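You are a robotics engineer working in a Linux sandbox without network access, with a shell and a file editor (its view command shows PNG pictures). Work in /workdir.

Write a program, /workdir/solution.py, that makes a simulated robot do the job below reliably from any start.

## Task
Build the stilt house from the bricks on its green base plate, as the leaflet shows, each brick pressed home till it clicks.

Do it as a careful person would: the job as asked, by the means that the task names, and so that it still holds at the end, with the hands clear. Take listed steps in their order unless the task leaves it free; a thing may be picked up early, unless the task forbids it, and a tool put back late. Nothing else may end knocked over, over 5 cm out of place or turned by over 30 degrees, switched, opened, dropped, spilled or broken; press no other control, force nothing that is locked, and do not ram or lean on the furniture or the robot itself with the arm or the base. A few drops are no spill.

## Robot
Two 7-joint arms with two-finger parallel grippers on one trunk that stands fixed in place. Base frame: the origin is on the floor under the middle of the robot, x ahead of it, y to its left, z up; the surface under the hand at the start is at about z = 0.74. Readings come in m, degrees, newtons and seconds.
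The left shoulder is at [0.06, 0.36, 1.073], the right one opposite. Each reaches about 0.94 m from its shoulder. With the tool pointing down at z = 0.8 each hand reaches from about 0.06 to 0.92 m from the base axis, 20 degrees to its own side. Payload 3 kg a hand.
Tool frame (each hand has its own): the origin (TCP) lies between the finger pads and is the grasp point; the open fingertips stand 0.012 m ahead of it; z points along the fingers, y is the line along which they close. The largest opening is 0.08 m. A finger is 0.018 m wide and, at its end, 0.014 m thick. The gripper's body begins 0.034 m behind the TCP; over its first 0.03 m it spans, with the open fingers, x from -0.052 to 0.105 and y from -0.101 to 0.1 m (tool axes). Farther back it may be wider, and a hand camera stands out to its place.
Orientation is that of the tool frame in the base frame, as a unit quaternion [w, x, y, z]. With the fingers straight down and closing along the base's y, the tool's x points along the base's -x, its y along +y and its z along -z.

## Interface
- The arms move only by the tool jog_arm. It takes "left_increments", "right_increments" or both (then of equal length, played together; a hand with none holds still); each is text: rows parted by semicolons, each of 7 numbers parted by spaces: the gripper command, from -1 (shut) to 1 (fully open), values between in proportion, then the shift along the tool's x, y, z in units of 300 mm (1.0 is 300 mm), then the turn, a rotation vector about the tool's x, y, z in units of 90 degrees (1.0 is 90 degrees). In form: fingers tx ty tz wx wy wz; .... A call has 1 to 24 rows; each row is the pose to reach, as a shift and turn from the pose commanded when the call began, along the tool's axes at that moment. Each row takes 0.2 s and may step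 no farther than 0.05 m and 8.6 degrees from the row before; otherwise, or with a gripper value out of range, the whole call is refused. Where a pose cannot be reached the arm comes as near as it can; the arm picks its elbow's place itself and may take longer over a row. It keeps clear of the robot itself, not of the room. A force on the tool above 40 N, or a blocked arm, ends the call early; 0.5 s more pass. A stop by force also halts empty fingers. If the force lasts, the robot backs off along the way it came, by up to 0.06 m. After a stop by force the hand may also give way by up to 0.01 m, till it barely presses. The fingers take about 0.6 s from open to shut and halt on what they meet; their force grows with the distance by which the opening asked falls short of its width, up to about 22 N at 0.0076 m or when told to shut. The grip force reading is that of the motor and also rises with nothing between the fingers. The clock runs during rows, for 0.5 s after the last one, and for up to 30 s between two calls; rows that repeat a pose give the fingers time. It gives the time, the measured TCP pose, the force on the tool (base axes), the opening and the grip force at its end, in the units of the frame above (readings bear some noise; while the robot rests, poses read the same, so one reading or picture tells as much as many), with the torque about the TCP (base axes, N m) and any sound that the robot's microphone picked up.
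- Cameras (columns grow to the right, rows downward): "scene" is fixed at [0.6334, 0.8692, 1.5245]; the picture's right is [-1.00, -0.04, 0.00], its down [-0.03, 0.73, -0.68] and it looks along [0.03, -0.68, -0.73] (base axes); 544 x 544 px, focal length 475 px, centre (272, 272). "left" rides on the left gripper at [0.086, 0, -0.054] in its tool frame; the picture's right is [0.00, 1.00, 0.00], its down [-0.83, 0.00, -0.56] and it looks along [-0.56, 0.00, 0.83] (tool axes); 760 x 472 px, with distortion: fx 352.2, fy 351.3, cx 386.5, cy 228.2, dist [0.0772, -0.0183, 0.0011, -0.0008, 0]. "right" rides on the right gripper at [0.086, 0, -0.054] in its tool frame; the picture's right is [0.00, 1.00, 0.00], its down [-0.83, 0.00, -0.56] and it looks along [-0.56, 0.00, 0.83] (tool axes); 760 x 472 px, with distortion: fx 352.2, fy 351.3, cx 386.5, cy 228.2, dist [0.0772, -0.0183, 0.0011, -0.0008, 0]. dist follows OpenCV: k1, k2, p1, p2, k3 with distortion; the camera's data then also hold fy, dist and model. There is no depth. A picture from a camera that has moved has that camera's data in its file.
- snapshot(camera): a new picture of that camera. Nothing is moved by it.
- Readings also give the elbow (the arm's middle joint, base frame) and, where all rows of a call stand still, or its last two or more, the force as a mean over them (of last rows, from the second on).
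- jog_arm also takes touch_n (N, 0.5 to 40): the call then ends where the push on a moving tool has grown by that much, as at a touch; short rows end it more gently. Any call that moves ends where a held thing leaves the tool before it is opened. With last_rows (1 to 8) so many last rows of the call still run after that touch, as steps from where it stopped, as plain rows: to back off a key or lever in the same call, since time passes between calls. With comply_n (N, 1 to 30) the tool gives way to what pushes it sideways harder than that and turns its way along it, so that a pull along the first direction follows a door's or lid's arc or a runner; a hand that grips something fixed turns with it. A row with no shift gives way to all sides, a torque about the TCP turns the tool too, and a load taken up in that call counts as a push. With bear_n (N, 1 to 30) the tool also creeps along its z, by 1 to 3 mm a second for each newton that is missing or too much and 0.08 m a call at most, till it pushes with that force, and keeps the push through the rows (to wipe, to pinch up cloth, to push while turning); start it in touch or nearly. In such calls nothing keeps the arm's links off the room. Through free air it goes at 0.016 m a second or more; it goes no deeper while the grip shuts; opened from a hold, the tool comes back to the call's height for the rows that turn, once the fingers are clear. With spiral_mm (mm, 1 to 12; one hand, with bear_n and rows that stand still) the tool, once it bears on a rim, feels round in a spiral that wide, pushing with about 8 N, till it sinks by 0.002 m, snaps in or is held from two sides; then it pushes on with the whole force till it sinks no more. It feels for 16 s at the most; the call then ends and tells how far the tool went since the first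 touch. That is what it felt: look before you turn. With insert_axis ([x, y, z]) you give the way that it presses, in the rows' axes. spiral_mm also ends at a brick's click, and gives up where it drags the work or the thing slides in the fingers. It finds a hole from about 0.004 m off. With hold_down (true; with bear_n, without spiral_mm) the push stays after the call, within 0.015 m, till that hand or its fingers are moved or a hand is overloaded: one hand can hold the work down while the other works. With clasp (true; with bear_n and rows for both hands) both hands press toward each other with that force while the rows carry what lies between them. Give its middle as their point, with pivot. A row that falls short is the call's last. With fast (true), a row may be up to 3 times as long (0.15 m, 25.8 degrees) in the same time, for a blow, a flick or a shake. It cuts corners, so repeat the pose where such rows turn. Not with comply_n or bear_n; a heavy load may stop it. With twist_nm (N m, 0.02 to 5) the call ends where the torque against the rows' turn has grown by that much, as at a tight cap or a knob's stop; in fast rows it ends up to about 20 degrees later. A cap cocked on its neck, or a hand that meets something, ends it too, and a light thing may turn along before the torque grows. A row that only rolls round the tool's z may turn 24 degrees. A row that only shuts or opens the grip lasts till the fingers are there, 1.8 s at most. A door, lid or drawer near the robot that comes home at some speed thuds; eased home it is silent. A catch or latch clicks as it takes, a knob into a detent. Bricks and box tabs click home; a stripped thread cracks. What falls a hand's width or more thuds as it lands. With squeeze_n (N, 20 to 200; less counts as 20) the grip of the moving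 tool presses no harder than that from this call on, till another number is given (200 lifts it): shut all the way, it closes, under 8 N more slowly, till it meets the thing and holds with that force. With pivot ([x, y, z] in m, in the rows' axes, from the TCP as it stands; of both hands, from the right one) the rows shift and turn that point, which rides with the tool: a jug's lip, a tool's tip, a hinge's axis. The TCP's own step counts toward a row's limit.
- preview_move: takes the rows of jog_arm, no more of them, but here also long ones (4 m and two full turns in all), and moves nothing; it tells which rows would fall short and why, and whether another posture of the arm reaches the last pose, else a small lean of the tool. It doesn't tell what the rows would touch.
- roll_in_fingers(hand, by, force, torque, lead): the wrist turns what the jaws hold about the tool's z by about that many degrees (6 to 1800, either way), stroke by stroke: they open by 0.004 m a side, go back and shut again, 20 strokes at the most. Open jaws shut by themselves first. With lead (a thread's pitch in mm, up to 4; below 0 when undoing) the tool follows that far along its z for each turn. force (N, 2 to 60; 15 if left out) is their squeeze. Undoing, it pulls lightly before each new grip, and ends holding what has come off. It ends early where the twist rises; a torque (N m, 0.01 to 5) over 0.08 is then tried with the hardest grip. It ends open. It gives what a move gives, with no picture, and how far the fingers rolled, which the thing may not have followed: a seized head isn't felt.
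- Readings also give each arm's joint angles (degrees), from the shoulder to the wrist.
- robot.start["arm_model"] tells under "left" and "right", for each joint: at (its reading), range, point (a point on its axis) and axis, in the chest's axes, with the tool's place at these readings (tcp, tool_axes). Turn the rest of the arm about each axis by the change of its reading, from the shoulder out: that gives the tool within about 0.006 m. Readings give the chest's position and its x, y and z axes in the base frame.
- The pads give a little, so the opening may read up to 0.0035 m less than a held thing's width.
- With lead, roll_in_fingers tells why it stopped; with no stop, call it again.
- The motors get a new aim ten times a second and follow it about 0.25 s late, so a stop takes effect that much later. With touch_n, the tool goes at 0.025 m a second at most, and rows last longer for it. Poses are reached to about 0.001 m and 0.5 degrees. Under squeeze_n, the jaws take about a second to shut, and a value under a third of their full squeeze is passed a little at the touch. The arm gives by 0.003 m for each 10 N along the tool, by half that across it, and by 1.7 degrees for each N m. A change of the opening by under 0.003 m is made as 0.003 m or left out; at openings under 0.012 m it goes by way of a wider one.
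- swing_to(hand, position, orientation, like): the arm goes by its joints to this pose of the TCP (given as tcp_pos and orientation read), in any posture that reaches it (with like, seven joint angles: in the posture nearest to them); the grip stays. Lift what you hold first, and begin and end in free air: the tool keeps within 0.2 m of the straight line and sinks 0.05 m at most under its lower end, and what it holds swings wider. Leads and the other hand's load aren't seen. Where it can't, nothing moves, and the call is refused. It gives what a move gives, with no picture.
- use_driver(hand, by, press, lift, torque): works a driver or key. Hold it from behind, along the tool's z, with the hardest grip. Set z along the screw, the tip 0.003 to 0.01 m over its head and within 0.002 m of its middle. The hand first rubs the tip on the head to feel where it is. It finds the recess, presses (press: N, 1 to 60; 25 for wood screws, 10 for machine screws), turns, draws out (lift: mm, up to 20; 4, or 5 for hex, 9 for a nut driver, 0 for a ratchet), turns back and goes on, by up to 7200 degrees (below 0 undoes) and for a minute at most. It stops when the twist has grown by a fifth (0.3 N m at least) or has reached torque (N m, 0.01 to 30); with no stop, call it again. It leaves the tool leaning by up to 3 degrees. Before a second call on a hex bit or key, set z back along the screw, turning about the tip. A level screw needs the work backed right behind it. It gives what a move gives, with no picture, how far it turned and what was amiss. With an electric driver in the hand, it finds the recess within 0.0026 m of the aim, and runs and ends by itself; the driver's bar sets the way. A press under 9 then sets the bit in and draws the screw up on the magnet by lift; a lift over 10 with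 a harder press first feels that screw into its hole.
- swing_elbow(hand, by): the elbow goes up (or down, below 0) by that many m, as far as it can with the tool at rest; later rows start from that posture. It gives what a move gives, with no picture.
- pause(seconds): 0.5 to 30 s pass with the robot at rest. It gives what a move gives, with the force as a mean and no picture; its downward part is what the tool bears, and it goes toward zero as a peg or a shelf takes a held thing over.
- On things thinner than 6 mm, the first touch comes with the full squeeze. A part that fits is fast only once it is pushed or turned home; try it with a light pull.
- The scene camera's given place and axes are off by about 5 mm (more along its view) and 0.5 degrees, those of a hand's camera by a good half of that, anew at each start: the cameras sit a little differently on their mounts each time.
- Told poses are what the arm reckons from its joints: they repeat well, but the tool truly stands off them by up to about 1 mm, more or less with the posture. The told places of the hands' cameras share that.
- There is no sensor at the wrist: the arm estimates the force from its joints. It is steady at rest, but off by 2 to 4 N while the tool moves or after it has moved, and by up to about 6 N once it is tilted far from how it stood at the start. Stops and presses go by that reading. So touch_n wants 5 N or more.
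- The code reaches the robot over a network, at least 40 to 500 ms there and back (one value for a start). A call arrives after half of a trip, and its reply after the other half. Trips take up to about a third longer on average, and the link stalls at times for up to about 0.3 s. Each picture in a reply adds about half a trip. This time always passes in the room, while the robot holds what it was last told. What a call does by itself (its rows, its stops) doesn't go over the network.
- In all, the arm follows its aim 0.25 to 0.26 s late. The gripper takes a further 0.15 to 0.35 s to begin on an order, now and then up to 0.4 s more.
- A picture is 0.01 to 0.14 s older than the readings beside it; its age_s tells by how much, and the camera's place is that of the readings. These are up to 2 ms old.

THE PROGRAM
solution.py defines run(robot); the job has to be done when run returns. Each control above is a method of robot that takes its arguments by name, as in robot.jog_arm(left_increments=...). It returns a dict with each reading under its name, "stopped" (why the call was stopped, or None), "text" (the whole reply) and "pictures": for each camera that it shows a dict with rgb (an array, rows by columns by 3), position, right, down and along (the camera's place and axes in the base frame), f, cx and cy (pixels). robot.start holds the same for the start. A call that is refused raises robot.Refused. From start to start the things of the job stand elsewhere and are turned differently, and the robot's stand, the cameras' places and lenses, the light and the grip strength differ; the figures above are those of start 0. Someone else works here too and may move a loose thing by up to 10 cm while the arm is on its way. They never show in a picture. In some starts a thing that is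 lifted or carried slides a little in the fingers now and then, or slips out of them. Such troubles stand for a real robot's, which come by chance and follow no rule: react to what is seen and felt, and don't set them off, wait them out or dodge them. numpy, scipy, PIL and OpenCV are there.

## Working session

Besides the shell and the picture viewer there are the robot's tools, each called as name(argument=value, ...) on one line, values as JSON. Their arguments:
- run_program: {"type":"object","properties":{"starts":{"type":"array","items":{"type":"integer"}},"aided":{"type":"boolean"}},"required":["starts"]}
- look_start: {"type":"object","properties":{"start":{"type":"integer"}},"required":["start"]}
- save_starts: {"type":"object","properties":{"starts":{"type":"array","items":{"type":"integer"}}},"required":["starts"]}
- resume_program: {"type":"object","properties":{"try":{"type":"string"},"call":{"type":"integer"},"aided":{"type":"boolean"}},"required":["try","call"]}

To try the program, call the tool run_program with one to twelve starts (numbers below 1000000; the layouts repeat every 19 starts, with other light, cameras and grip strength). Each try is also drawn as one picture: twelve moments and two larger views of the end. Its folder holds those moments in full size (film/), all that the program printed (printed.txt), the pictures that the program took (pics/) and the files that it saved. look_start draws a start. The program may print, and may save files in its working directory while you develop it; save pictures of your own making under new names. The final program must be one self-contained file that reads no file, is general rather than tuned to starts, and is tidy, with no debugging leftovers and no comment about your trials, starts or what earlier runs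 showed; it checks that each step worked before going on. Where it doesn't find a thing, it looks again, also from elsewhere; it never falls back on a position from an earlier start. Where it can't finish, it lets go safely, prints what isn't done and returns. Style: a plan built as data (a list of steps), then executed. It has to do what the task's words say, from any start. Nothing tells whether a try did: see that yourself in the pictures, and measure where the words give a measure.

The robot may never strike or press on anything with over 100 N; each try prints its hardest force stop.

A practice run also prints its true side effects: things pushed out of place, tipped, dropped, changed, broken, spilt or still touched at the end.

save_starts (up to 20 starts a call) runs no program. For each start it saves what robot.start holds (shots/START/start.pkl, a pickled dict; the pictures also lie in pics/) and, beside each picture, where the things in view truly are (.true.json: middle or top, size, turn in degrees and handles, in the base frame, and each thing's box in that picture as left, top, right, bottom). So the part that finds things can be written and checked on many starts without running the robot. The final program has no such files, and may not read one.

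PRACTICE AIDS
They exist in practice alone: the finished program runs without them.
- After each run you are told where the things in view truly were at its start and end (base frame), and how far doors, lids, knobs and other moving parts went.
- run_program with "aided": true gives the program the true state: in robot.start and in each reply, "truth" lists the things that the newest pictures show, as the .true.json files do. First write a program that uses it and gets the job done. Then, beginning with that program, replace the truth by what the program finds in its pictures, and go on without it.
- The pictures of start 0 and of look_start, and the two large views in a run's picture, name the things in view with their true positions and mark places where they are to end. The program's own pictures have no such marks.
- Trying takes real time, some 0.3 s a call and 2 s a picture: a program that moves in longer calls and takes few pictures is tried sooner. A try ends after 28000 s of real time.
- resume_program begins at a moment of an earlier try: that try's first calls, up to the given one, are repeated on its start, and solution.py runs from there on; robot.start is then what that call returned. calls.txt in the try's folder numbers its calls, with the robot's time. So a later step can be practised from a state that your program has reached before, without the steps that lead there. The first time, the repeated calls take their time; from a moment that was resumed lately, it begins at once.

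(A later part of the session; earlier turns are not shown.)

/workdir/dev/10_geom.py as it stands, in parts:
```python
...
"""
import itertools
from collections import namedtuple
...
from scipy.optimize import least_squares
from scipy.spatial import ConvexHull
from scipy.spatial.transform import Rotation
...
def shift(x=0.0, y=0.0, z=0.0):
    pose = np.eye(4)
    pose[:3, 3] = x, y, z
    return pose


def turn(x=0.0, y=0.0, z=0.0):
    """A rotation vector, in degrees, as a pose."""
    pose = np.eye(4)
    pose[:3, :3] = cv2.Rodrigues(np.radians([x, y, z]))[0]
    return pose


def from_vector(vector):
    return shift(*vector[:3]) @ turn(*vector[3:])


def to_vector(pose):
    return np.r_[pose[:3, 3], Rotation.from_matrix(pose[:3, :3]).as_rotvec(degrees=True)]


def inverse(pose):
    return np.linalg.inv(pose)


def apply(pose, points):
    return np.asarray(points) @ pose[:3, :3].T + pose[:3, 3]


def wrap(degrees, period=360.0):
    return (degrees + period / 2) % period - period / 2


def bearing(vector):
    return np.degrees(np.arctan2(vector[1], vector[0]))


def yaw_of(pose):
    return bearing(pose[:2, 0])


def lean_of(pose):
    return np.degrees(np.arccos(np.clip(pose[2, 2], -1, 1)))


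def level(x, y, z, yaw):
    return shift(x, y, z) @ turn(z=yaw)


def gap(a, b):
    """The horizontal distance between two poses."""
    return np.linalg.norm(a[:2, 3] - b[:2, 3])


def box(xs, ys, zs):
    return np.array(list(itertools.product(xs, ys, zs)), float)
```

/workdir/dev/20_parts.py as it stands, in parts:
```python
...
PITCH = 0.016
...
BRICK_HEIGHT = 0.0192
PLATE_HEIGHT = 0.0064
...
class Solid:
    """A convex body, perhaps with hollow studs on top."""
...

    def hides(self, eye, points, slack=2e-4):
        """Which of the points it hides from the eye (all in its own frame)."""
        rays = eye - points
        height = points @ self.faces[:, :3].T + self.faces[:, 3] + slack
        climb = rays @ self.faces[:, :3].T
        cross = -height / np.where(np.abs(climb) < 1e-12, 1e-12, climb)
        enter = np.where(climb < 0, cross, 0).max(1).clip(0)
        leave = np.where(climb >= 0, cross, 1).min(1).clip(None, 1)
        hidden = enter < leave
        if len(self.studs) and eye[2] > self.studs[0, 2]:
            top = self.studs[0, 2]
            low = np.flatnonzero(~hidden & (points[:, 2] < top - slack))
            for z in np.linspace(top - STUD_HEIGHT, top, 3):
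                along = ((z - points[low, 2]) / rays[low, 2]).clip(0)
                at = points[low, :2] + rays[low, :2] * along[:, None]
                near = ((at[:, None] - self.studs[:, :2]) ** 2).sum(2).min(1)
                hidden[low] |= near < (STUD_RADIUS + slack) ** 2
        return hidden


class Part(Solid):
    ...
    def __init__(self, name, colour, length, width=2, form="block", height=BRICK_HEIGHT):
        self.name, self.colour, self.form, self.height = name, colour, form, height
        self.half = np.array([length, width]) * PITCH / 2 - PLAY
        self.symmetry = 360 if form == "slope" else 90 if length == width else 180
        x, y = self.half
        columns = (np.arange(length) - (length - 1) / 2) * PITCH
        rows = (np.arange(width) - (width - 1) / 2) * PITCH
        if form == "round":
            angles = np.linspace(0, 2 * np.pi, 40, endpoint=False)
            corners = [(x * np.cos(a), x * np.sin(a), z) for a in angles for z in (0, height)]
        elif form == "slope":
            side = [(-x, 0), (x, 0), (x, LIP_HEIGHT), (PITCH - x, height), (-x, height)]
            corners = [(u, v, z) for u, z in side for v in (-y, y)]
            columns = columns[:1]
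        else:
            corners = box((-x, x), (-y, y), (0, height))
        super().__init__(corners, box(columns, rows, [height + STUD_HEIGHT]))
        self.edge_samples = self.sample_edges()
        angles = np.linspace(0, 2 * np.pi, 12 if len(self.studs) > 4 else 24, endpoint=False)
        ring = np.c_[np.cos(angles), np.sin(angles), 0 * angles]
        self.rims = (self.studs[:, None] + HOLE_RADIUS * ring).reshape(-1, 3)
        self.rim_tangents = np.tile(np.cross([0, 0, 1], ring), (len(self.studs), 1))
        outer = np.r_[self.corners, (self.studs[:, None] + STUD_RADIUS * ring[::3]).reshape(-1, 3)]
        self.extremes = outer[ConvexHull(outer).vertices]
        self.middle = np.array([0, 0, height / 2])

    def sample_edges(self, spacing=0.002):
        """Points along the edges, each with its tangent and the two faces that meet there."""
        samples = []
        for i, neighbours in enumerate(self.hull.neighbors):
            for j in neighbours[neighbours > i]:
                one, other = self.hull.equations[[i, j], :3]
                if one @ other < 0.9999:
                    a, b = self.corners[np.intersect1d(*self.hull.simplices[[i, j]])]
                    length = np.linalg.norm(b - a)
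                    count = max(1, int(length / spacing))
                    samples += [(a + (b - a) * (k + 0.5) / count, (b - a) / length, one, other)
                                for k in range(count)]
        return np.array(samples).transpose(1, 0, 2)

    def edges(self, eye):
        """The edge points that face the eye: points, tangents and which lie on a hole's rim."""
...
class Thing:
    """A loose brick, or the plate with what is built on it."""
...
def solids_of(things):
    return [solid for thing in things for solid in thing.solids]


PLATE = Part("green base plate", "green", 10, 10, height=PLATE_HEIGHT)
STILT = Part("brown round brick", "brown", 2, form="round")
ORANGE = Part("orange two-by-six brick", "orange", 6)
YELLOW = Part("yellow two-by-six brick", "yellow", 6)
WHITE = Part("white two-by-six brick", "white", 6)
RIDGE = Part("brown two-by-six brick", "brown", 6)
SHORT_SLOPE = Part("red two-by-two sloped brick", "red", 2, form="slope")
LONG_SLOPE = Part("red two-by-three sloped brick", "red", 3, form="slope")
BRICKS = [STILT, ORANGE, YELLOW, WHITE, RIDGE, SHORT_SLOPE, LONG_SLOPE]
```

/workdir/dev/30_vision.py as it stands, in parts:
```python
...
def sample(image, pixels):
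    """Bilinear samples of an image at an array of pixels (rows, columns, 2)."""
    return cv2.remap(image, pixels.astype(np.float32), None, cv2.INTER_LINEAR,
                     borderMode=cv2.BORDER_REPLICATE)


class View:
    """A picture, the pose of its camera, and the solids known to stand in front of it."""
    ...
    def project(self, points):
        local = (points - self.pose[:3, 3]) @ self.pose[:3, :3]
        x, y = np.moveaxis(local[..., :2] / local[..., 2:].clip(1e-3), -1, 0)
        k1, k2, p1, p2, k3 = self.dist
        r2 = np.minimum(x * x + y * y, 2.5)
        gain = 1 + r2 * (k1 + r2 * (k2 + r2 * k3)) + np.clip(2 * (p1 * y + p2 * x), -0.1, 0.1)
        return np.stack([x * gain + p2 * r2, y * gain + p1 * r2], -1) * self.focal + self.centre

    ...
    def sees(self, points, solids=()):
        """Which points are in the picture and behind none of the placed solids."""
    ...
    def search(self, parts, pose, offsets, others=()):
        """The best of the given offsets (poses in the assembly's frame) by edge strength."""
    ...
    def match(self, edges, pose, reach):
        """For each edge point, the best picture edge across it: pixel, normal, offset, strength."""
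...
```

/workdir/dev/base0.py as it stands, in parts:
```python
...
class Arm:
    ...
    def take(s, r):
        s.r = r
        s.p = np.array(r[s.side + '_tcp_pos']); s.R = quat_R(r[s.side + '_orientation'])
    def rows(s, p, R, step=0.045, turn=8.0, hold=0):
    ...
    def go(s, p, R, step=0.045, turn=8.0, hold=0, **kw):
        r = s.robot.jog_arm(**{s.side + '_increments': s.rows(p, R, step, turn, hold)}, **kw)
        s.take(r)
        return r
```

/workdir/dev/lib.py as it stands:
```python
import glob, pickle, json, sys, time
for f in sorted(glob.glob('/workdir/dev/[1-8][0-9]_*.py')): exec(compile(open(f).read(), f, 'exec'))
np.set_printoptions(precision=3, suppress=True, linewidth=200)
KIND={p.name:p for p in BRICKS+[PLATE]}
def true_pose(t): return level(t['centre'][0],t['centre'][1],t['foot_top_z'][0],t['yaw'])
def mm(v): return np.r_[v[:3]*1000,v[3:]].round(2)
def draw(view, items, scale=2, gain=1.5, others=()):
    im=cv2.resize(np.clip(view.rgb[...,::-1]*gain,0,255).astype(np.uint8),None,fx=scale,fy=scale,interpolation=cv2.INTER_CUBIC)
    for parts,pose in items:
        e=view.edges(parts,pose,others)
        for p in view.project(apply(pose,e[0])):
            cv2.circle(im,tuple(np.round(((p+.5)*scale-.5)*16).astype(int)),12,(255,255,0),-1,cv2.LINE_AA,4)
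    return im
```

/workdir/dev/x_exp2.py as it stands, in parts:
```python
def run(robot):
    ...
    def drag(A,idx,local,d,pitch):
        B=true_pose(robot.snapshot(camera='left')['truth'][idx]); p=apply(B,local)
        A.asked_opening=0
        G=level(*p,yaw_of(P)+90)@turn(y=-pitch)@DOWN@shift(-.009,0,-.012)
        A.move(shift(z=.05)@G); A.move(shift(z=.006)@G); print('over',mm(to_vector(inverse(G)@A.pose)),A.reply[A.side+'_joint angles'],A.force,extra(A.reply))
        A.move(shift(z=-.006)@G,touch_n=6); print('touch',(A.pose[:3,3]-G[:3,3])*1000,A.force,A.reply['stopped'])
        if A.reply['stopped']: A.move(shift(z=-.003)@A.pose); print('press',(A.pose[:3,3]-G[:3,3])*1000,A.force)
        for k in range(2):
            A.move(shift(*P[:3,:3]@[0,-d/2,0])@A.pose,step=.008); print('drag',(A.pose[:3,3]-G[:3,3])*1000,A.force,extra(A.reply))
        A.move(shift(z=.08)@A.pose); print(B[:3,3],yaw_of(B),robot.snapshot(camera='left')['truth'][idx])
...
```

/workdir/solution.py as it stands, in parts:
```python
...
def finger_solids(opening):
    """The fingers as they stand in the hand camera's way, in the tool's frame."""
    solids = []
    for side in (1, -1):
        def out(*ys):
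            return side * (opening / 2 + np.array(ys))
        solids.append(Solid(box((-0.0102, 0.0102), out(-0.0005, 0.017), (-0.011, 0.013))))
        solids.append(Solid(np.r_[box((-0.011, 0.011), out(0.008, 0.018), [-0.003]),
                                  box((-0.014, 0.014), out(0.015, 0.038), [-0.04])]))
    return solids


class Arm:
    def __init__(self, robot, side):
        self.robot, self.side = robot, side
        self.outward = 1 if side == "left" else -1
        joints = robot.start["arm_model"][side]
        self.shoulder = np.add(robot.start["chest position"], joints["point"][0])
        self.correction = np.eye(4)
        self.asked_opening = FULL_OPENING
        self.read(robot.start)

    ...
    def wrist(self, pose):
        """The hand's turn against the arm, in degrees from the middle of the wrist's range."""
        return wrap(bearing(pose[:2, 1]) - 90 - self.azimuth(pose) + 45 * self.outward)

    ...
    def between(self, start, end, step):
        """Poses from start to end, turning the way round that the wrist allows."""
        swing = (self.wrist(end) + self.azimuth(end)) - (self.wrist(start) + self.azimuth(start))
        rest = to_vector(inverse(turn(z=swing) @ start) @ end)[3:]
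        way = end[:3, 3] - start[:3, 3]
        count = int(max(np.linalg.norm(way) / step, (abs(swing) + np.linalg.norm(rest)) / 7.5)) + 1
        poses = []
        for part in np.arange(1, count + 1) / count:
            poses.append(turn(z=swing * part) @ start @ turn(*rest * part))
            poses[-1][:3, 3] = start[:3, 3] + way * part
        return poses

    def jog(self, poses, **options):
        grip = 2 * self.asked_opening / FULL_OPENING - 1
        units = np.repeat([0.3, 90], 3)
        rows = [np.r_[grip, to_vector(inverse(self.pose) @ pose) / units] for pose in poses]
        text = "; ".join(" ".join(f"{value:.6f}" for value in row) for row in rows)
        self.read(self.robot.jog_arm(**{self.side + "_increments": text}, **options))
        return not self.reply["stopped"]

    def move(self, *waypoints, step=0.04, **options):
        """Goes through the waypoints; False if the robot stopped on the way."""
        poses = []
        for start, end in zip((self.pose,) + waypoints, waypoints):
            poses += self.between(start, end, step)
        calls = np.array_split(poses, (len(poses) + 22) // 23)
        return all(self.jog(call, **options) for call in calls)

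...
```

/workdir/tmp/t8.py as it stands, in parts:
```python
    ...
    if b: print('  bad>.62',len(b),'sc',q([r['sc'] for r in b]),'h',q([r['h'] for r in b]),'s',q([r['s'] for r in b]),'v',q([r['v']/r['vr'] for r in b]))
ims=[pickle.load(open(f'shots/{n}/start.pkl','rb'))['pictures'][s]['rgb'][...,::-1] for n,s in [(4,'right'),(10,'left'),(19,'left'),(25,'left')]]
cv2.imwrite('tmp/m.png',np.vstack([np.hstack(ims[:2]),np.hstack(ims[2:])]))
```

```bash
cd /workdir && cat > dev/40_find.py <<'EOF'
# ---------------------------------------------------------------- finding things by colour

CELL = 0.002
MAP_ORIGIN = np.array([0.2, -0.9])
MAP_SHAPE = (900, 500)
COLOURS = {"red": (-25, 9, 0.25), "brown": (4, 33, 0.15), "orange": (10, 31, 0.5),
           "yellow": (28, 62, 0.45), "green": (95, 170, 0.35)}     # hues, least saturation
Sighting = namedtuple("Sighting", "merit part pose")


def cells(points):
    """Column and row of points in a map of the table."""
    return np.round((points[..., :2] - MAP_ORIGIN) / CELL).astype(np.int32)


def map_points(z):
    rows, columns = np.indices(MAP_SHAPE)
    return np.dstack([columns, rows, 0 * rows]) * CELL + np.r_[MAP_ORIGIN, z]


def fill(image, corners, value, margin=0):
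    outline = cv2.convexHull(np.round(corners).astype(np.int32))
    cv2.polylines(image, [outline], True, value, max(1, 2 * margin))
    return cv2.fillConvexPoly(image, outline, value)


def disc(radius):
    return cv2.getStructuringElement(cv2.MORPH_ELLIPSE, (2 * radius + 1, 2 * radius + 1))


def upright(part, z):
    step = 3 if part is PLATE else 6 if part.form == "block" else 12
    return [level(0, 0, z, yaw) for yaw in range(0, part.symmetry, step)]


class Finder:
    """Lays a picture flat on the ground and matches outlines to its patches of colour."""

    def __init__(self, view, ground, known=(), region=True):
        self.view, self.ground, self.known = view, ground, list(known)
        rgb = cv2.GaussianBlur(view.smooth, (0, 0), 0.8)
        hue, self.saturation, value = cv2.split(cv2.cvtColor(rgb, cv2.COLOR_RGB2HSV))
        self.hue = wrap(hue)
        self.chroma = self.saturation * value / np.percentile(value[self.saturation < 0.4], 70)
        self.blueness = (rgb[..., 2] - rgb[..., 0]) / (rgb[..., 2] + rgb[..., 0] + 1)
        self.pixels = np.float32(view.project(map_points(ground)))
        self.shown = view.inside(self.pixels) & region & ~self.shadow(view.blockers)
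        self.bare = self.shown & ~self.shadow(self.known)

    def flatten(self, mask):
        return sample(np.uint8(mask), self.pixels) > 0

    def silhouette(self, solids, margin=0):
        mask = np.zeros(self.hue.shape, np.uint8)
        for solid, pose in solids:
            fill(mask, self.view.project(apply(pose, solid.extremes)).clip(-1e4, 1e4), 1, margin)
        return mask > 0

    def shadow(self, solids):
        return self.flatten(self.silhouette(solids, margin=3))

    def masks(self, colour):
        if colour == "white":
            return [(self.blueness < limit) & (self.saturation < 0.35)
                    for limit in np.linspace(-0.07, 0.07, 5)]
        low, high, saturation = COLOURS[colour]
        mask = (self.hue > low) & (self.hue < high) & (self.saturation > saturation)
        return [cv2.dilate(np.uint8(mask), disc(colour == "brown"))]

    def colour_fits(self, part, pose):
        """Tells apart the colours whose masks overlap."""
        inside = self.silhouette([(part, pose)])
        if part.colour in ("brown", "orange"):
            return (np.median(self.chroma[inside]) > 0.5) == (part.colour == "orange")
        return part.colour != "yellow" or np.percentile(self.hue[inside], 40) > 29

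    def patches(self, part):
        """The patches of a part's colour that may be one: each with a map of where the colour
        is (1), is not (0) or may be hidden (0.5)."""
        alike = self.shadow([solid for solid in self.known if solid[0].colour == part.colour])
        unsure = ~self.bare | self.flatten((self.saturation > 0.4) & (part is PLATE))
        for mask in self.masks(part.colour):
            flat = np.uint8(self.flatten(mask) & self.shown & ~alike)
            flat = cv2.morphologyEx(flat, cv2.MORPH_CLOSE, disc(1))
            _, labels, stats, _ = cv2.connectedComponentsWithStats(
                cv2.morphologyEx(flat, cv2.MORPH_OPEN, disc(3)))
            sizes = stats[1:, cv2.CC_STAT_AREA] * CELL ** 2 / (4 * part.half.prod())
            for label in np.flatnonzero((sizes > 0.25) & (sizes < 8)) + 1:
                patch = cv2.findNonZero(np.uint8(labels == label)).reshape(-1, 2)
                yield patch, np.maximum(flat, np.float32(0.5) * unsure)

    def outlines(self, part, patch, evidence, stances):
        """Each stance, set where its outline matches the patch best, with its score; best first."""
        eye = self.view.pose[:3, 3]
        margin = int(1.5 * part.half[0] / CELL) + 8
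        corner = (patch.min(0) - margin).clip(0)
        (left, top), (right, bottom) = corner, patch.max(0) + margin
        evidence = evidence[top:bottom, left:right]
        ray = np.r_[patch.mean(0) * CELL + MAP_ORIGIN, self.ground] - eye
        matches = []
        for stance in stances:
            middle = apply(stance, part.middle)
            scale = (middle[2] - eye[2]) / ray[2]
            pose = shift(*(eye + scale * ray - middle)) @ stance
            rays = apply(pose, part.extremes) - eye
            outline = cells(eye + rays * ray[2] / rays[:, 2:].clip(None, -0.01))
            first, size = outline.min(0) - 3, np.ptp(outline, axis=0)[::-1] + 7
            if (size <= evidence.shape).all():
                inner = fill(np.zeros(size, np.float32), outline - first, 1)
                ring = cv2.dilate(inner, disc(3)) - inner
                pattern = inner / inner.sum() - ring / ring.sum() / 2
                _, score, _, best = cv2.minMaxLoc(cv2.matchTemplate(evidence, pattern, cv2.TM_CCORR))
                matches.append((score, shift(*(corner + best - first) * CELL * scale) @ pose))
        return sorted(matches, key=lambda match: -match[0])

    def find(self, part, stances, spread, tries=10, support=0.7):
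        """Yields sightings of a part in one of the stances, confirmed by its edges."""
        for patch, evidence in self.patches(part):
            matches = self.outlines(part, patch, evidence, stances)[:tries]
            fits = [(self.view.fit(part.alone, pose, spread, self.known), score)
                    for score, pose in matches if score > max(0.5, matches[0][0] - 0.12)]
            if fits:
                fit, score = max(fits, key=lambda entry: entry[0].support)
                if fit.support > support and self.colour_fits(part, fit.pose):
                    yield Sighting(fit.support + score, part, fit.pose)


EOF
python3 - <<'EOF'
s=open('/workdir/dev/20_parts.py').read()
s=s.replace("""        self.middle = np.array([0, 0, height / 2])
""","""        self.middle = np.array([0, 0, height / 2])
        self.alone = [(self, np.eye(4))]
        inner = lattice((0.002 - x, x - 0.002), (0.002 - y, y - 0.002), (0.002, height - 0.002), 0.008)
        self.bulk = inner[self.holds(inner)]
""")
s=s.replace('''    def hides(self, eye''','''    def holds(self, points):
        return (points @ self.faces[:, :3].T + self.faces[:, 3] < 0).all(1)

    def hides(self, eye''')
s=s.replace('''    def sample_edges(''','''    def likenesses(self, pose):
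        """The poses in which it looks the same."""
        return [pose @ turn(z=yaw) for yaw in range(0, 360, self.symmetry)]

    def nearest_likeness(self, pose, other):
        return max(self.likenesses(pose), key=lambda like: like[:3, 0] @ other[:3, 0])

    def sample_edges(''')
s+='''# ---------------------------------------------------------------- the plan

class Step(namedtuple("Step", "part across back storey yaw")):
    """A brick's place in the house: studs from the plate's middle, storey and turn."""

    @property
    def seat(self):
        return level(self.across * PITCH, self.back * PITCH,
                     PLATE_HEIGHT + self.storey * BRICK_HEIGHT, self.yaw)

    def __str__(self):
        return f"{self.part.name} at ({self.across}, {self.back}) in storey {self.storey}"


PLAN = [
    Step(STILT, -2, 2, 0, 0), Step(STILT, 2, 2, 0, 0),
    Step(STILT, -2, -2, 0, 0), Step(STILT, 2, -2, 0, 0),
    Step(ORANGE, 0, 2, 1, 0), Step(ORANGE, 0, -2, 1, 0),
    Step(YELLOW, -2, 0, 2, 90), Step(YELLOW, 2, 0, 2, 90),
    Step(SHORT_SLOPE, -2, 0, 3, 180), Step(SHORT_SLOPE, 2, 0, 3, 0),
    Step(WHITE, 0, 2, 3, 0), Step(WHITE, 0, -2, 3, 0),
    Step(LONG_SLOPE, -1.5, 2, 4, 180), Step(LONG_SLOPE, 1.5, 2, 4, 0),
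    Step(LONG_SLOPE, -1.5, -2, 4, 180), Step(LONG_SLOPE, 1.5, -2, 4, 0),
    Step(RIDGE, 0, 0, 5, 90),
]


class Setback(Exception):
    """Something didn't go as planned; the robot has to look and plan again."""


'''
s=s.replace("LONG_SLOPE]\n\n# ---","LONG_SLOPE]\n\n\n# ---")
open('/workdir/dev/20_parts.py','w').write(s)
s=open('/workdir/dev/10_geom.py').read()
s=s.rstrip('\n')+'''


def lattice(xs, ys, zs, spacing):
    """Points that fill a box."""
    return box(*[np.linspace(a, b, int(np.ceil(abs(b - a) / spacing)) + 1) for a, b in (xs, ys, zs)])


'''
s=s.replace('''def yaw_of(pose)''','''def heading(degrees):
    return np.array([np.cos(np.radians(degrees)), np.sin(np.radians(degrees))])


def yaw_of(pose)''')
s=s.replace('''def gap(a, b)''','''def levelled(pose, z):
    return level(*pose[:2, 3], z, yaw_of(pose))


def gap(a, b)''')
open('/workdir/dev/10_geom.py','w').write(s)
EOF
cat > dev/45_scene.py <<'EOF'
# ---------------------------------------------------------------- what is known of the table

TABLE_HEIGHT = 0.74
ON_THE_GROUND = [0.01, 0.01, 0.001, 0.2, 0.2, 10]
ANYHOW = [0.01, 0.01, 0.01, 10, 10, 10]
NEARBY = [shift(*point) for point in lattice((-0.005, 0.005), (-0.005, 0.005), (0, 0), 0.001)]


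def overlap(part, pose, solids):
    return any(max(other.holds(apply(inverse(place) @ pose, part.bulk)).mean(),
                   part.holds(apply(inverse(pose) @ place, other.bulk)).mean()) > 0.25
               for other, place in solids)


def clarity(view, part, pose, others):
    """Over 0 where the view shows a brick well enough to find it, 1 where it must show."""
    ray = view.pose[:3, 3] - apply(pose, part.middle)
    distance = np.linalg.norm(ray)
    seen = view.sees(apply(pose, part.bulk), others).mean()
    return min((ray[2] / distance - 0.5) / 0.1, (0.44 - distance) / 0.08, (seen - 0.8) / 0.15, 1)


class Scene:
    """The house, the loose bricks, and the stretch of ground that the kit was laid out on."""

    def __init__(self):
        self.house, self.loose, self.ground = None, [], TABLE_HEIGHT
        self.frame = self.corners = self.surroundings = self.region = None

    def set_area(self, corners):
        """Takes a rectangle round the plate as free ground.  Other things stand beyond it:
        low ones at its ends, the leaning leaflet behind it."""
        self.frame, self.corners = levelled(self.house.pose, self.ground), np.array(corners)
        local = apply(inverse(self.frame), map_points(self.ground))[..., :2]
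        beyond = np.maximum(self.corners[0] - local, local - self.corners[1])
        ends = (1.7 * (beyond[..., 0] - 0.06)).clip(0, 0.08)
        behind = (1.7 * (local[..., 1] - self.corners[1, 1] - 0.06)).clip(0)
        self.surroundings = np.float32(self.ground + np.maximum(ends, behind))
        self.region = (beyond < 0.14).all(-1)

    def set_area_round_kit(self):
        points = [apply(inverse(self.frame) @ thing.pose, thing.part.corners)
                  for thing in [self.house] + self.loose]
        points = apply(inverse(self.house.pose) @ self.frame, np.concatenate(points))[:, :2]
        self.set_area([points.min(0), points.max(0)])

    def overhang(self, part, pose):
        local = apply(inverse(self.frame) @ pose, part.corners)[:, :2]
        return max((self.corners[0] - local).max(), (local - self.corners[1]).max(), 0)

    def stands_flat(self, pose):
        return lean_of(pose) < 4 and abs(pose[2, 3] - self.ground) < 0.004

    def find_plate(self, view):
        """The pose of the bare plate, from nothing but this picture."""
        stances = [stance for z in TABLE_HEIGHT + np.arange(-0.015, 0.04, 0.012)
                   for stance in upright(PLATE, z)]
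        found = Finder(view, TABLE_HEIGHT).find(PLATE, stances, [0.01] * 3 + [1, 1, 5], support=0.5)
        for sighting in found:
            pose = view.fit(PLATE.alone, sighting.pose, ANYHOW).pose
            if self.rim_agrees(view, pose, []):
                return PLATE.nearest_likeness(pose, self.house.pose if self.house else turn(z=-90))
        return None

    @staticmethod
    def rim_agrees(view, pose, others):
        """Whether the green ends at the plate's rim; the studs alone also fit a stud off."""
        along = np.arange(-4, 5) * PITCH
        for side in PLATE.likenesses(pose):
            for out, z, green in ((0.074, PLATE_HEIGHT, True), (0.091, 0.003, False)):
                points = apply(side, box([out], along, [z]))
                seen = view.sees(points, others)
                r, g, b = sample(view.smooth, view.project(points)[None])[0].T
                wrong = seen & ((g > 1.12 * np.maximum(r, b)) != green)
                if wrong.sum() > max(2, 0.7 * seen.sum()):
                    return False
        return True

    def fit_house(self, view, near, others):
        parts, near = self.house.parts, levelled(near, self.ground)
        fit = view.fit(parts, near, ON_THE_GROUND, others, view.search(parts, near, NEARBY, others))
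        bricks = [(part, fit.pose @ seat) for part, seat in parts[1:]]
        return fit if self.rim_agrees(view, fit.pose, others + bricks) else fit._replace(support=0)

    def follow_house(self, view, held=()):
        """Brings the house's pose up to date; False if the picture doesn't show it."""
        others = solids_of(self.loose) + list(held)
        fit = self.fit_house(view, self.house.pose, others)
        if fit.support < 0.6:
            finder = Finder(view, self.ground, others, self.region)
            for patch, evidence in finder.patches(PLATE):
                for _, pose in finder.outlines(PLATE, patch, evidence, upright(PLATE, self.ground))[:3]:
                    for near in PLATE.likenesses(PLATE.nearest_likeness(pose, self.house.pose)):
                        other = self.fit_house(view, near, others)
                        if other.support > fit.support + 0.02:
                            fit = other
        if fit.support >= 0.6:
            self.house.pose = fit.pose
        return fit.support >= 0.6

    def track(self, view, brick, others):
        flat = self.stands_flat(brick.pose)
        near = levelled(brick.pose, self.ground) if flat else brick.pose
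        fit = view.fit(brick.parts, near, ON_THE_GROUND if flat else ANYHOW, others,
                       view.search(brick.parts, near, NEARBY, others))
        return [Sighting(fit.support + 0.8, brick.part, fit.pose)] if fit.support > 0.68 else []

    def update(self, view):
        """Brings all that the picture shows up to date; returns the loose bricks that it shows."""
        if view.sees(apply(self.house.pose, PLATE.bulk)).mean() > 0.8:
            self.follow_house(view)
        clear = {brick: clarity(view, brick.part, brick.pose, self.all_but(brick))
                 for brick in self.loose}
        unclear = self.house.solids + solids_of(brick for brick in clear if clear[brick] <= 0)
        finder = Finder(view, self.ground, unclear, self.region)
        sightings = [sighting for brick in clear if clear[brick] > 0
                     for sighting in self.track(view, brick, self.all_but(brick))]
        sightings += [sighting for part in BRICKS
                      for sighting in finder.find(part, upright(part, self.ground), ON_THE_GROUND)
                      if clarity(view, part, sighting.pose, unclear) > 0]
        seen = []
        for _, part, pose in sorted(sightings, key=lambda sighting: -sighting.merit):
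            if not overlap(part, pose, self.house.solids + solids_of(seen)):
                seen.append(self.identify(part, pose))
        self.loose = seen + [brick for brick in clear if clear[brick] < 1
                             and not overlap(brick.part, brick.pose, solids_of(seen))]
        return seen

    def identify(self, part, pose):
        for brick in self.loose:
            if brick.part is part and gap(brick.pose, pose) < 0.006:
                brick.pose = part.nearest_likeness(pose, brick.pose)
                return brick
        return Thing(part, pose)

    def all_but(self, thing):
        return solids_of(other for other in [self.house] + self.loose if other is not thing)

    def missing(self):
        """The kinds of which fewer are known than the plan takes."""
        known = [part for part, _ in self.all_but(None)]
        return [part for part in BRICKS if known.count(part) < sum(s.part is part for s in PLAN)]


class Terrain:
    """Maps of how high things stand: the fixed ones, and all with the brick that is on top."""

    def __init__(self, scene, margin, without=None):
        self.bricks = [brick for brick in scene.loose if brick is not without]
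        self.fixed = scene.surroundings.copy()
        margin = int(np.ceil(margin / CELL))
        if without is not scene.house:
            for part, pose in scene.house.solids:
                points = apply(pose, part.extremes)
                fill(self.fixed, cells(points), points[:, 2].max(), margin)
        self.heights, self.owners = self.fixed.copy(), np.zeros(MAP_SHAPE, np.uint8)
        shapes = [apply(brick.pose, brick.part.extremes) for brick in self.bricks]
        for index, points in sorted(enumerate(shapes), key=lambda entry: entry[1][:, 2].max()):
            fill(self.heights, cells(points), points[:, 2].max(), margin)
            fill(self.owners, cells(points), index, margin)

    @staticmethod
    def under(points):
        columns, rows = cells(points).clip(0, np.subtract(MAP_SHAPE, 1)[::-1]).T
        return rows, columns

    def headroom(self, points):
        return (points[:, 2] - self.heights[self.under(points)]).min()

    def in_the_way(self, points, clearance=0.001):
        """The loose bricks that the points run into; None if they run into something fixed."""
        at, low = self.under(points), points[:, 2] - clearance
        if (low < self.fixed[at]).any():
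            return None
        return [self.bricks[index] for index in np.unique(self.owners[at][low < self.heights[at]])]


EOF
cat > dev/50_arm.py <<'EOF'
# ---------------------------------------------------------------- the arms

DOWN = turn(y=180)
FULL_OPENING = 0.08
FINGERTIP = 0.012
ARM_LENGTH = 0.7194         # shoulder to wrist, stretched
HAND_LENGTH = 0.207         # wrist to TCP, along the tool
WRIST_OFFSET = 0.088        # wrist to TCP, across the tool
WRIST_RANGE = 155


def finger_solids(opening):
    """The fingers as they stand in the hand camera's way, in the tool's frame."""
    solids = []
    for side in (1, -1):
        def out(*ys):
            return side * (opening / 2 + np.array(ys))
        solids.append(Solid(box((-0.0102, 0.0102), out(-0.0005, 0.017), (-0.011, 0.013))))
        solids.append(Solid(np.r_[box((-0.011, 0.011), out(0.008, 0.018), [-0.003]),
                                  box((-0.014, 0.014), out(0.015, 0.038), [-0.04])]))
    return solids


@functools.lru_cache(None)
def hand_points(opening):
    """Points on the fingers, the gripper's body and the camera, in the tool's frame."""
    finger = np.concatenate([lattice((-0.009, 0.009), (0, 0.015), (-0.004, FINGERTIP), 0.008),
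                             lattice((-0.01, 0.01), (0.008, 0.022), (-0.014, -0.014), 0.008),
                             lattice((-0.011, 0.011), (0.012, 0.028), (-0.024, -0.024), 0.008)])
    finger[:, 1] += opening / 2
    return np.concatenate([finger, finger * [1, -1, 1],
                           lattice((-0.052, 0.034), (-0.102, 0.102), (-0.034, -0.034), 0.015),
                           lattice((-0.052, 0.05), (-0.102, 0.102), (-0.13, -0.065), 0.035),
                           lattice((0.05, 0.107), (-0.013, 0.013), (-0.065, -0.047), 0.02)])


class Arm:
    def __init__(self, robot, side):
        self.robot, self.side = robot, side
        self.outward = 1 if side == "left" else -1
        joints = robot.start["arm_model"][side]
        self.shoulder = np.add(robot.start["chest position"], joints["point"][0])
        self.correction = np.eye(4)
        self.asked_opening = FULL_OPENING
        self.load = None        # the held brick, with its pose in the tool's frame
        self.read(robot.start)

    def read(self, reply):
        w, x, y, z = reply[self.side + "_orientation"]
        self.pose = shift(*reply[self.side + "_tcp_pos"])
        self.pose[:3, :3] = Rotation.from_quat([x, y, z, w]).as_matrix()
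        self.opening = reply[self.side + "_opening"]
        self.force = np.array(reply[self.side + "_force"])
        self.reply = reply

    def view(self, picture):
        fingers = [(solid, self.pose) for solid in finger_solids(self.opening)]
        return View(picture, self.correction, fingers)

    def look(self):
        self.read(self.robot.pause(seconds=0.5))
        return self.view(self.robot.snapshot(camera=self.side)["pictures"][self.side])

    def shape(self):
        """Points of the hand and what it holds, in the tool's frame."""
        points = hand_points(self.asked_opening)
        return np.r_[points, apply(self.load.pose, self.load.part.bulk)] if self.load else points

    def azimuth(self, pose):
        return bearing(pose[:3, 3] - self.shoulder)

    def wrist(self, pose):
        """The hand's turn against the arm, in degrees from the middle of the wrist's range."""
        return wrap(bearing((self.shoulder - pose[:3, 3]) @ pose[:3, :3]) + 45 * self.outward)

    def slack(self, pose):
        """By how much the arm could stretch farther."""
        x, y, z = (self.shoulder - pose[:3, 3]) @ pose[:3, :3]
        return ARM_LENGTH - np.hypot(np.hypot(x, y) - WRIST_OFFSET, z + HAND_LENGTH)

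    def reaches(self, pose, slack):
        return self.slack(pose) > slack and abs(self.wrist(pose)) < WRIST_RANGE

    def between(self, start, end, step):
        """Poses from start to end, turning the way round that the wrist allows."""
        swing = (self.wrist(end) + self.azimuth(end)) - (self.wrist(start) + self.azimuth(start))
        rest = to_vector(inverse(turn(z=swing) @ start) @ end)[3:]
        way = end[:3, 3] - start[:3, 3]
        count = int(max(np.linalg.norm(way) / step, (abs(swing) + np.linalg.norm(rest)) / 8)) + 1
        poses = []
        for part in np.arange(1, count + 1) / count:
            poses.append(turn(z=swing * part) @ start @ turn(*rest * part))
            poses[-1][:3, 3] = start[:3, 3] + way * part
        return poses

    def jog(self, poses, **options):
        """One call; False if the robot ended it early."""
        grip = 2 * self.asked_opening / FULL_OPENING - 1
        units = np.repeat([0.3, 90], 3)
        rows = [np.r_[grip, to_vector(inverse(self.pose) @ pose) / units] for pose in poses]
        text = "; ".join(" ".join(f"{value:.6f}" for value in row) for row in rows)
        self.read(self.robot.jog_arm(**{self.side + "_increments": text}, **options))
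        if self.load and self.opening < 0.012:
            raise Setback(f"the {self.load.part.name} slipped out of the fingers")
        return not self.reply["stopped"]

    def move(self, *waypoints, step=0.04, **options):
        """Goes through the waypoints; False if the robot stopped on the way."""
        poses = []
        for start, end in zip((self.pose,) + waypoints, waypoints):
            poses += self.between(start, end, step)
        calls = np.array_split(poses, (len(poses) + 23) // 24)
        return all(self.jog(call, **options) for call in calls)

    def go(self, *waypoints, **options):
        """Like move, but it has to get there."""
        if not self.move(*waypoints, **options):
            raise Setback(f"the {self.side} arm was stopped: {self.reply['stopped']}")
        if self.miss(waypoints[-1]) > 0.004:
            raise Setback(f"the {self.side} arm fell short")

    def miss(self, goal):
        """How far the ends of a long brick in the fingers would be from their goal."""
        ends = box((-0.04, 0.04), [0], [0.019])
        return np.linalg.norm(apply(self.pose, ends) - apply(goal, ends), axis=1).max()

    def settle(self, goal, tolerance):
        """Creeps up on a pose that the joints' friction keeps it from."""
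        for _ in range(6):
            if self.miss(goal) > tolerance:
                self.jog([self.pose @ from_vector(0.6 * to_vector(inverse(self.pose) @ goal))] * 2)

    def grip(self, opening):
        self.asked_opening = opening
        self.jog([self.pose] * 3)


EOF
sed -i 's/^import itertools/import functools\nimport itertools/' dev/10_geom.py
cat > dev/60_plan.py <<'EOF'
# ---------------------------------------------------------------- choosing the next move

GRIP_HEIGHT = 0.019         # of the TCP over the underside of a held brick
GRIP_OPENING = 0.046
APPROACH = 0.03
SLACK = 0.012

# An arm takes a thing, with the tool at `hold` in the thing's frame, to the pose `goal`.
Move = namedtuple("Move", "action arm thing hold goal cost swept blockers")


def grips(part, tilts=(0,)):
    """Poses of the tool on a brick, across its width; a tilt raises the camera."""
    yaws = range(0, 360, 30 if part.form == "round" else 180)
    return [level(0, 0, GRIP_HEIGHT - 0.00005 * tilt, yaw) @ turn(y=tilt) @ DOWN
            for tilt in tilts for yaw in yaws]


def cheapest(moves):
    return min(filter(None, moves), key=lambda move: move.cost, default=None)


class Planner:
    """Finds the move that brings a step of the plan nearer, from what is known right now."""

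    def __init__(self, scene, arms, step, failures):
        self.scene, self.arms, self.step, self.failures = scene, arms, step, failures
        self.terrain = functools.lru_cache(4)(lambda without: Terrain(scene, 0.004, without))

    def next_move(self):
        blocked = []
        for move in filter(None, self.choices()):
            if not move.blockers:
                return move
            blocked.append(move)
        for move in sorted(blocked, key=lambda move: len(move.blockers)):
            for blocker in move.blockers:
                for clearing in filter(None, self.clearings(blocker, move.swept)):
                    if not clearing.blockers:
                        return clearing
        raise Setback(f"there is no way to fetch a {self.step.part.name}")

    def choices(self):
        """The best move of each sort, the simplest sort first."""
        house = self.scene.house
        seats = [step.seat for step in PLAN[PLAN.index(self.step):]]
        for brick in self.scene.loose:
            if np.abs(apply(inverse(house.pose), brick.middle)[:2]).max() < PLATE.half[0]:
                yield from self.clearings(brick, apply(house.pose, PLATE.bulk))
        if not self.within_reach(house.pose, seats, SLACK + 0.002):
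            yield self.drag(house, lambda pose: self.within_reach(pose, seats, SLACK + 0.014))
            return
        bricks = [brick for brick in self.scene.loose if brick.part is self.step.part]
        yield cheapest(self.attach(brick, brick.pose) for brick in bricks)
        yield cheapest(self.relay(brick, functools.partial(self.can_attach, brick)) for brick in bricks)
        yield cheapest(self.drag(brick, functools.partial(self.can_take, brick)) for brick in bricks)

    def clearings(self, brick, keep_out):
        """Moves that take a brick away from the given points."""
        tree = cKDTree(keep_out[keep_out[:, 2] < self.scene.ground + 0.04, :2])

        def clear(pose):
            return tree.query(apply(pose, brick.part.bulk)[:, :2])[0].min() > 0.012

        yield self.relay(brick, clear)
        yield self.drag(brick, clear)

    def within_reach(self, pose, seats, slack):
        return any(all(arm.slack(pose @ seat @ shift(z=GRIP_HEIGHT) @ DOWN) > slack for seat in seats)
                   for arm in self.arms)

    def can_attach(self, brick, pose):
        move = self.attach(brick, pose)
        return move and not move.blockers

    def can_take(self, brick, pose):
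        return any(arm.reaches(pose @ hold, SLACK + 0.008)
                   for arm in self.arms for hold in grips(brick.part))

    def weigh(self, action, arm, thing, hold, start, goal):
        """The move with its cost and the bricks in its way; None if it can't be made."""
        tools = start @ hold, goal @ hold
        if not all(arm.reaches(tool, SLACK) for tool in tools):
            return None
        if action == "drag":
            body = np.r_[apply(hold, hand_points(0)), thing.part.bulk]
            swept = [apply(pose, body) for pose in np.linspace(start, goal, 6)[1:]]
        else:
            swept = [apply(tool, hand_points(GRIP_OPENING)) for tool in tools]
        swept = np.concatenate(swept)
        blockers = self.terrain(thing).in_the_way(swept)
        if blockers is None:
            return None
        failures = sum(move.action == action and move.arm is arm and np.allclose(move.hold, hold)
                       for move in self.failures)
        cost = (gap(start, goal) + 0.3 * gap(arm.pose, start) + 10 * len(blockers) + 0.2 * failures
                + 0.0005 * abs(arm.wrist(tools[0]) - arm.wrist(tools[1]))
                + sum(0.002 * lean_of(tool) + 4 * max(0, 0.03 - arm.slack(tool)) for tool in tools)
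                + 0.002 * abs(wrap(bearing(hold[:2, 1]), 90)))
        return Move(action, arm, thing, hold, goal, cost, swept, blockers)

    def attach(self, brick, pose):
        """Takes the brick from the given pose straight to its seat."""
        seats = brick.part.likenesses(self.scene.house.pose @ self.step.seat)
        return cheapest(self.weigh("attach", arm, brick, hold, pose, seat)
                        for arm in self.arms for hold in grips(brick.part) for seat in seats)

    def spots(self, brick):
        """Free places to stand a brick on, those on its way to the house first."""
        terrain, scene = Terrain(self.scene, 0.012, brick), self.scene
        places = lattice(*scene.corners.T, (0, 0), 0.015)
        places = apply(scene.frame, places)
        places = places[terrain.heights[terrain.under(places)] < scene.ground + 0.001]
        spots = [level(x, y, scene.ground, yaw_of(scene.frame) + yaw)
                 for x, y, _ in places for yaw in range(0, brick.part.symmetry, 45)]
        spots = [spot for spot in spots if not scene.overhang(brick.part, spot)
                 and terrain.headroom(apply(spot, brick.part.bulk)) > 0]
        return sorted(spots, key=lambda spot: gap(spot, brick.pose) + gap(spot, scene.house.pose))

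    def relay(self, brick, will_do):
        """Stands the brick on a spot that will do."""
        takes = [(arm, hold) for hold in grips(brick.part, (0, 15, 30)) for arm in self.arms
                 if self.weigh("relay", arm, brick, hold, brick.pose, brick.pose)]
        moves = (cheapest(self.weigh("relay", arm, brick, hold, brick.pose, like)
                          for arm, hold in takes for like in brick.part.likenesses(spot))
                 for spot in (self.spots(brick) if takes else []))
        return cheapest(itertools.islice((move for move in moves if move and will_do(move.goal)), 40))

    def touches(self, thing, arm):
        """Poses of the shut, leaning fingers with their edge on a thing's studs."""
        points = apply(thing.pose, thing.part.extremes)
        tops = [points[points[:, 2] > points[:, 2].max() - 0.001].mean(0)]
        if thing.part is PLATE:
            tops = apply(thing.pose, box((-0.064, 0, 0.064), (-0.064, 0, 0.064), PLATE.studs[:1, 2]))
        azimuth = arm.azimuth(thing.pose)
        yaw = azimuth + wrap(yaw_of(thing.pose) - azimuth, 90)
        return [inverse(thing.pose) @ level(*top, yaw) @ turn(y=-pitch) @ DOWN
                @ shift(-0.009, 0, -FINGERTIP) @ turn(z=flip)
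                for top in tops for pitch in (10, 20, 30, 40) for flip in (0, 180)]

    def drag(self, thing, will_do):
        """Slides a thing with a fingertip to a pose that will do."""
        goals = []
        for direction in range(0, 360, 20):
            poses = (shift(*distance * heading(direction)) @ thing.pose
                     for distance in np.arange(0.015, 0.25, 0.01))
            goals += itertools.islice(filter(will_do, poses), 1)
        allowed = self.scene.overhang(thing.part, thing.pose) + 0.003
        return cheapest(self.weigh("drag", arm, thing, hold, thing.pose, goal)
                        for arm in self.arms for hold in self.touches(thing, arm) for goal in goals
                        if self.scene.overhang(thing.part, goal) <= allowed)


EOF
cat > tmp/t9.py <<'EOF'
exec(open('/workdir/dev/lib.py').read())
def world(n):
    s=pickle.load(open(f'shots/{n}/start.pkl','rb'))
    T=[]
    for c in ('scene','left','right'):
        for t in json.load(open(f'shots/{n}/pics/000_{c}.true.json'))['things']:
            if t['name'] in KIND and not any(t['centre']==u['centre'] for u in T): T.append(t)
    class Rb: start=s
    arms=[Arm(Rb,x) for x in ('left','right')]
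    S=Scene(); S.house=Thing(PLATE,true_pose(T[0])); S.ground=S.house.pose[2,3]
    S.loose=[Thing(KIND[t['name']],levelled(true_pose(t),S.ground)) for t in T[1:]]
    for p in S.missing(): S.loose.append(Thing(p,S.house.pose@(level(.18,-.133,0,0) if p is RIDGE else level(.157,.004,0,0))))
    assert not S.missing()
    S.set_area([[-1,-1],[1,.08]]); S.set_area_round_kit(); return S,arms
if __name__=='__main__':
  for n in map(int,sys.argv[1:]):
    S,arms=world(n); t0=time.time(); out=[]; worst=0
    for step in PLAN:
        for k in range(8):
            t1=time.time()
            try: m=Planner(S,arms,step,[]).next_move()
            except Setback as e: out.append('FAIL '+str(step)); break
            worst=max(worst,time.time()-t1)
            m.arm.pose=m.goal@m.hold
            if m.action=='attach':
                out.append(m.arm.side[0].upper()); S.loose.remove(m.thing); S.house.parts.append((step.part,step.seat)); break
            out.append(f"[{m.action[0]}{m.arm.side[0]} {m.thing.part.colour[:2]} {gap(m.thing.pose,m.goal)*100:.0f} t{lean_of(m.hold@DOWN):.0f}]"); m.thing.pose=m.goal
    print(n,f'{time.time()-t0:.0f}s/{worst:.0f}',''.join(out))
EOF
export OMP_NUM_THREADS=1 OPENBLAS_NUM_THREADS=1; (python3 tmp/t9.py 0 1 2 3 4 5 6 7 8 > tmp/a.txt 2>&1 & python3 tmp/t9.py 9 10 11 12 13 14 15 16 17 18 > tmp/b.txt 2>&1; wait); cat tmp/a.txt tmp/b.txt | cut -c1-420
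```

```text
0 3s/1 LL[rr br 24 t15]L[rr br 23 t15]LLLLL[rl re 2 t30]L[rr re 4 t30]LLLLLL[dr re 17 t40][rr re 12 t30]LL
Traceback (most recent call last):
  File "/workdir/tmp/t9.py", line 21, in <module>
    try: m=Planner(S,arms,step,[]).next_move()
           ~~~~~~~~~~~~~~~~~~~~~~~~~~~~~~~~~^^
  File "/workdir/dev/60_plan.py", line 38, in next_move
    for clearing in filter(None, self.clearings(blocker, move.swept)):
                    ~~~~~~^^^^^^^^^^^^^^^^^^^^^^^^^^^^^^^^^^^^^^^^^^^
  File "/workdir/dev/60_plan.py", line 60, in clearings
    tree = cKDTree(keep_out[keep_out[:, 2] < self.scene.ground + 0.04, :2])
           ^^^^^^^
NameError: name 'cKDTree' is not defined
9 3s/1 LL[rr br 22 t15]L[rr br 26 t15]LLLLL[rl re 2 t30]L[dr re 4 t40][rr re 0 t30]LLLLLLFAIL red two-by-three sloped brick at (1.5, -2) in storey 4L
Traceback (most recent call last):
  File "/workdir/tmp/t9.py", line 21, in <module>
    try: m=Planner(S,arms,step,[]).next_move()
           ~~~~~~~~~~~~~~~~~~~~~~~~~~~~~~~~~^^
  File "/workdir/dev/60_plan.py", line 38, in next_move
    for clearing in filter(None, self.clearings(blocker, move.swept)):
                    ~~~~~~^^^^^^^^^^^^^^^^^^^^^^^^^^^^^^^^^^^^^^^^^^^
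  File "/workdir/dev/60_plan.py", line 60, in clearings
    tree = cKDTree(keep_out[keep_out[:, 2] < self.scene.ground + 0.04, :2])
           ^^^^^^^
NameError: name 'cKDTree' is not defined
```

```bash
cd /workdir && python3 - <<'EOF'
s=open('dev/60_plan.py').read()
s=s.replace("lean_of(tool) +","lean_of(tool @ DOWN) +")
s=s.replace("grips(brick.part, (0, 15, 30))","grips(brick.part, (0, 15, 30, 40, -15, -25))")
s=s.replace("0.00005 * tilt","0.00003 * abs(tilt)")
s=s.replace("""        return [inverse(thing.pose) @ level(*top, yaw) @ turn(y=-pitch) @ DOWN
                @ shift(-0.009, 0, -FINGERTIP) @ turn(z=flip)
                for top in tops for pitch in (10, 20, 30, 40) for flip in (0, 180)]""",
"""        tools = [level(*top, yaw + askew) @ turn(y=-pitch) @ DOWN
                 @ shift(-0.009, 0, -FINGERTIP) @ turn(z=flip) for top in tops
                 for askew in (0, -30, 30, -60, 60) for pitch in (15, 25, 35, 45) for flip in (0, 180)]
        return [inverse(thing.pose) @ tool for tool in tools if arm.reaches(tool, SLACK)]""")
open('dev/60_plan.py','w').write(s)
EOF
sed -i 's/import ConvexHull/import ConvexHull, cKDTree/' dev/10_geom.py
export OMP_NUM_THREADS=1 OPENBLAS_NUM_THREADS=1; (python3 tmp/t9.py 0 1 2 3 4 5 6 7 8 > tmp/a.txt 2>&1 & python3 tmp/t9.py 9 10 11 12 13 14 15 16 17 18 > tmp/b.txt 2>&1; wait); cat tmp/a.txt tmp/b.txt | cut -c1-420
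```

```text
0 4s/2 LL[rr br 21 t0]L[rr br 24 t0]LLLLL[rr re 2 t0]L[rr re 4 t15]LLLLLL[dl re 2 t15][rr re 2 t25]LL
1 13s/2 [dl gr 3 t15]RRL[rl br 2 t15]LR[rl wh 9 t0][dl or 7 t35][dl or 2 t15][dl or 2 t15][dl or 2 t15][dl or 2 t15][dl or 2 t15][dl or 2 t15]R[rl wh 22 t0][dl ye 7 t35][dl ye 2 t15][dl ye 2 t15][dl ye 2 t15][dl ye 2 t15][dl ye 2 t15][dl ye 2 t15]RR[rl wh 1 t0]RL[rr re 1 t0]R[rl re 13 t0]RL[dl re 2 t15][dl re 2 t15][dl re 2 t15][dl re 2 t15][dl re 2 t15][dl re 2 t15][dl re 2 t15][dl re 2 t15]R
2 8s/1 [dl gr 6 t15]RRL[rl br 3 t15]LR[dl wh 5 t15][dl or 9 t35][dl or 1 t15][dl or 2 t15][dl or 2 t15][dl or 2 t15][dl or 2 t15][dl or 2 t15]R[dl or 4 t15]FAIL yellow two-by-six brick at (2, 0) in storey 2RRL[dl wh 4 t15][dl wh 2 t15][dl wh 2 t15][dl wh 2 t15][dl wh 2 t15][dl wh 2 t15][dl wh 2 t15][dl wh 2 t15]LRL[dl re 2 t15][dl re 2 t15]LR
3 7s/4 [dl gr 2 t15]LL[rr br 20 t0]LR[rl or 38 t15]L[dl or 2 t15]L[rl ye 44 t15]L[dl ye 3 t15]L[rr re 2 t0]L[rr re 7 t0]LLLLLLRL
4 7s/4 LL[rr br 22 t0]L[rr br 24 t0]LL[rl or 35 t15]LL[rr ye 9 t0]L[rr re 2 t0]L[rr re 6 t0]LLLLLL[rr re 4 t0]LL
5 5s/3 LL[rr br 21 t0]L[rr br 24 t0]LLLLL[rr re 2 t0]L[rr re 3 t0]LLLLLL[rr re 1 t15]LL
6 11s/4 [dl gr 4 t15]RRL[rl br 2 t15]LR[rl wh 6 t0][dl or 7 t25]LR[rl wh 12 t0][dl ye 8 t25]LRR[rl wh 10 t0]RL[rr re 1 t0]R[rl re 7 t0]RLLL
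7 3s/2 LL[rr br 2 t0]L[rr br 8 t15]LLLLLL[rl re 2 t15]LLLLLL[rl re 1 t15]LL
8 7s/3 LL[rr br 22 t0]L[rr br 24 t0]LL[rl or 35 t15]LL[rr ye 10 t0]L[rr re 2 t0]L[rr re 7 t0]LLLLLL[rr re 4 t0]LL
9 3s/1 LL[rr br 24 t0]L[rr br 22 t15]LLLLL[rl re 2 t15]L[rl re 2 t15]LLLLLL[dl re 2 t15][rl re 1 t15]LL
10 25s/3 [dl gr 5 t15]RRL[rl br 2 t15]LR[rl wh 6 t0][dl or 7 t25][dl or 2 t15][dl or 2 t15][dl or 2 t15][dl or 2 t15][dl or 2 t15][dl or 2 t15]R[rl wh 21 t0][dl ye 7 t25][dl ye 2 t15][dl ye 2 t15][dl ye 2 t15][dl ye 2 t15][dl ye 2 t15][dl ye 2 t15]RRRL[rr re 2 t0]R[rl re 20 t0]R[dl re 2 t15][dl re 2 t15][dl re 2 t15][dl re 2 t15][dl re 2 t15][dl re 2 t15][dl re 2 t15][dl re 2 t15][dl re 2 t15][dl re 2 t15][dl re 2 t1
11 8s/4 [dl gr 2 t15]LL[rr br 19 t0]LRL[rr or 35 t15]LL[rl ye 41 t15]L[rr re 2 t0]L[rr re 7 t0]LLLLLLRL
12 2s/1 [dl gr 6 t15]LRRLR[rl wh 6 t0][dl or 7 t25]LR[dl ye 17 t25]LRRLLLRLLL
13 5s/3 LL[rr br 22 t0]L[rr br 24 t0]LLLLLL[rr re 2 t0]LLLLLL[rr re 1 t15]LL
14 6s/3 LL[rr br 21 t0]L[rr br 24 t0]LLLLL[rr re 2 t0]L[rr re 3 t0]LLLLLL[rr re 1 t15]LL
15 7s/3 LL[rr br 21 t0]L[rr br 24 t0]LL[rr or 1 t0]LLL[rr re 2 t0]L[rr re 5 t0]LLLLLL[rr re 3 t0]LL
16 11s/4 [dl gr 3 t15]RRLLR[rl wh 6 t0][dl or 7 t25]LR[rl wh 12 t0][dl ye 7 t25]LRR[rl wh 8 t0]RL[rr re 1 t0]R[rl re 7 t0]RLLL
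17 3s/2 LL[rr br 24 t0]L[rr br 23 t15]LLLLL[rl re 2 t15]L[rl re 1 t15]LLLLLL[rl re 2 t15]LL
18 4s/2 LL[rr br 24 t0]L[rr br 22 t0]LL[rr or 2 t0]LLL[rr re 2 t0]L[rr re 6 t15]LLLLLL[dr re 8 t25][rr re 6 t0]LL
```

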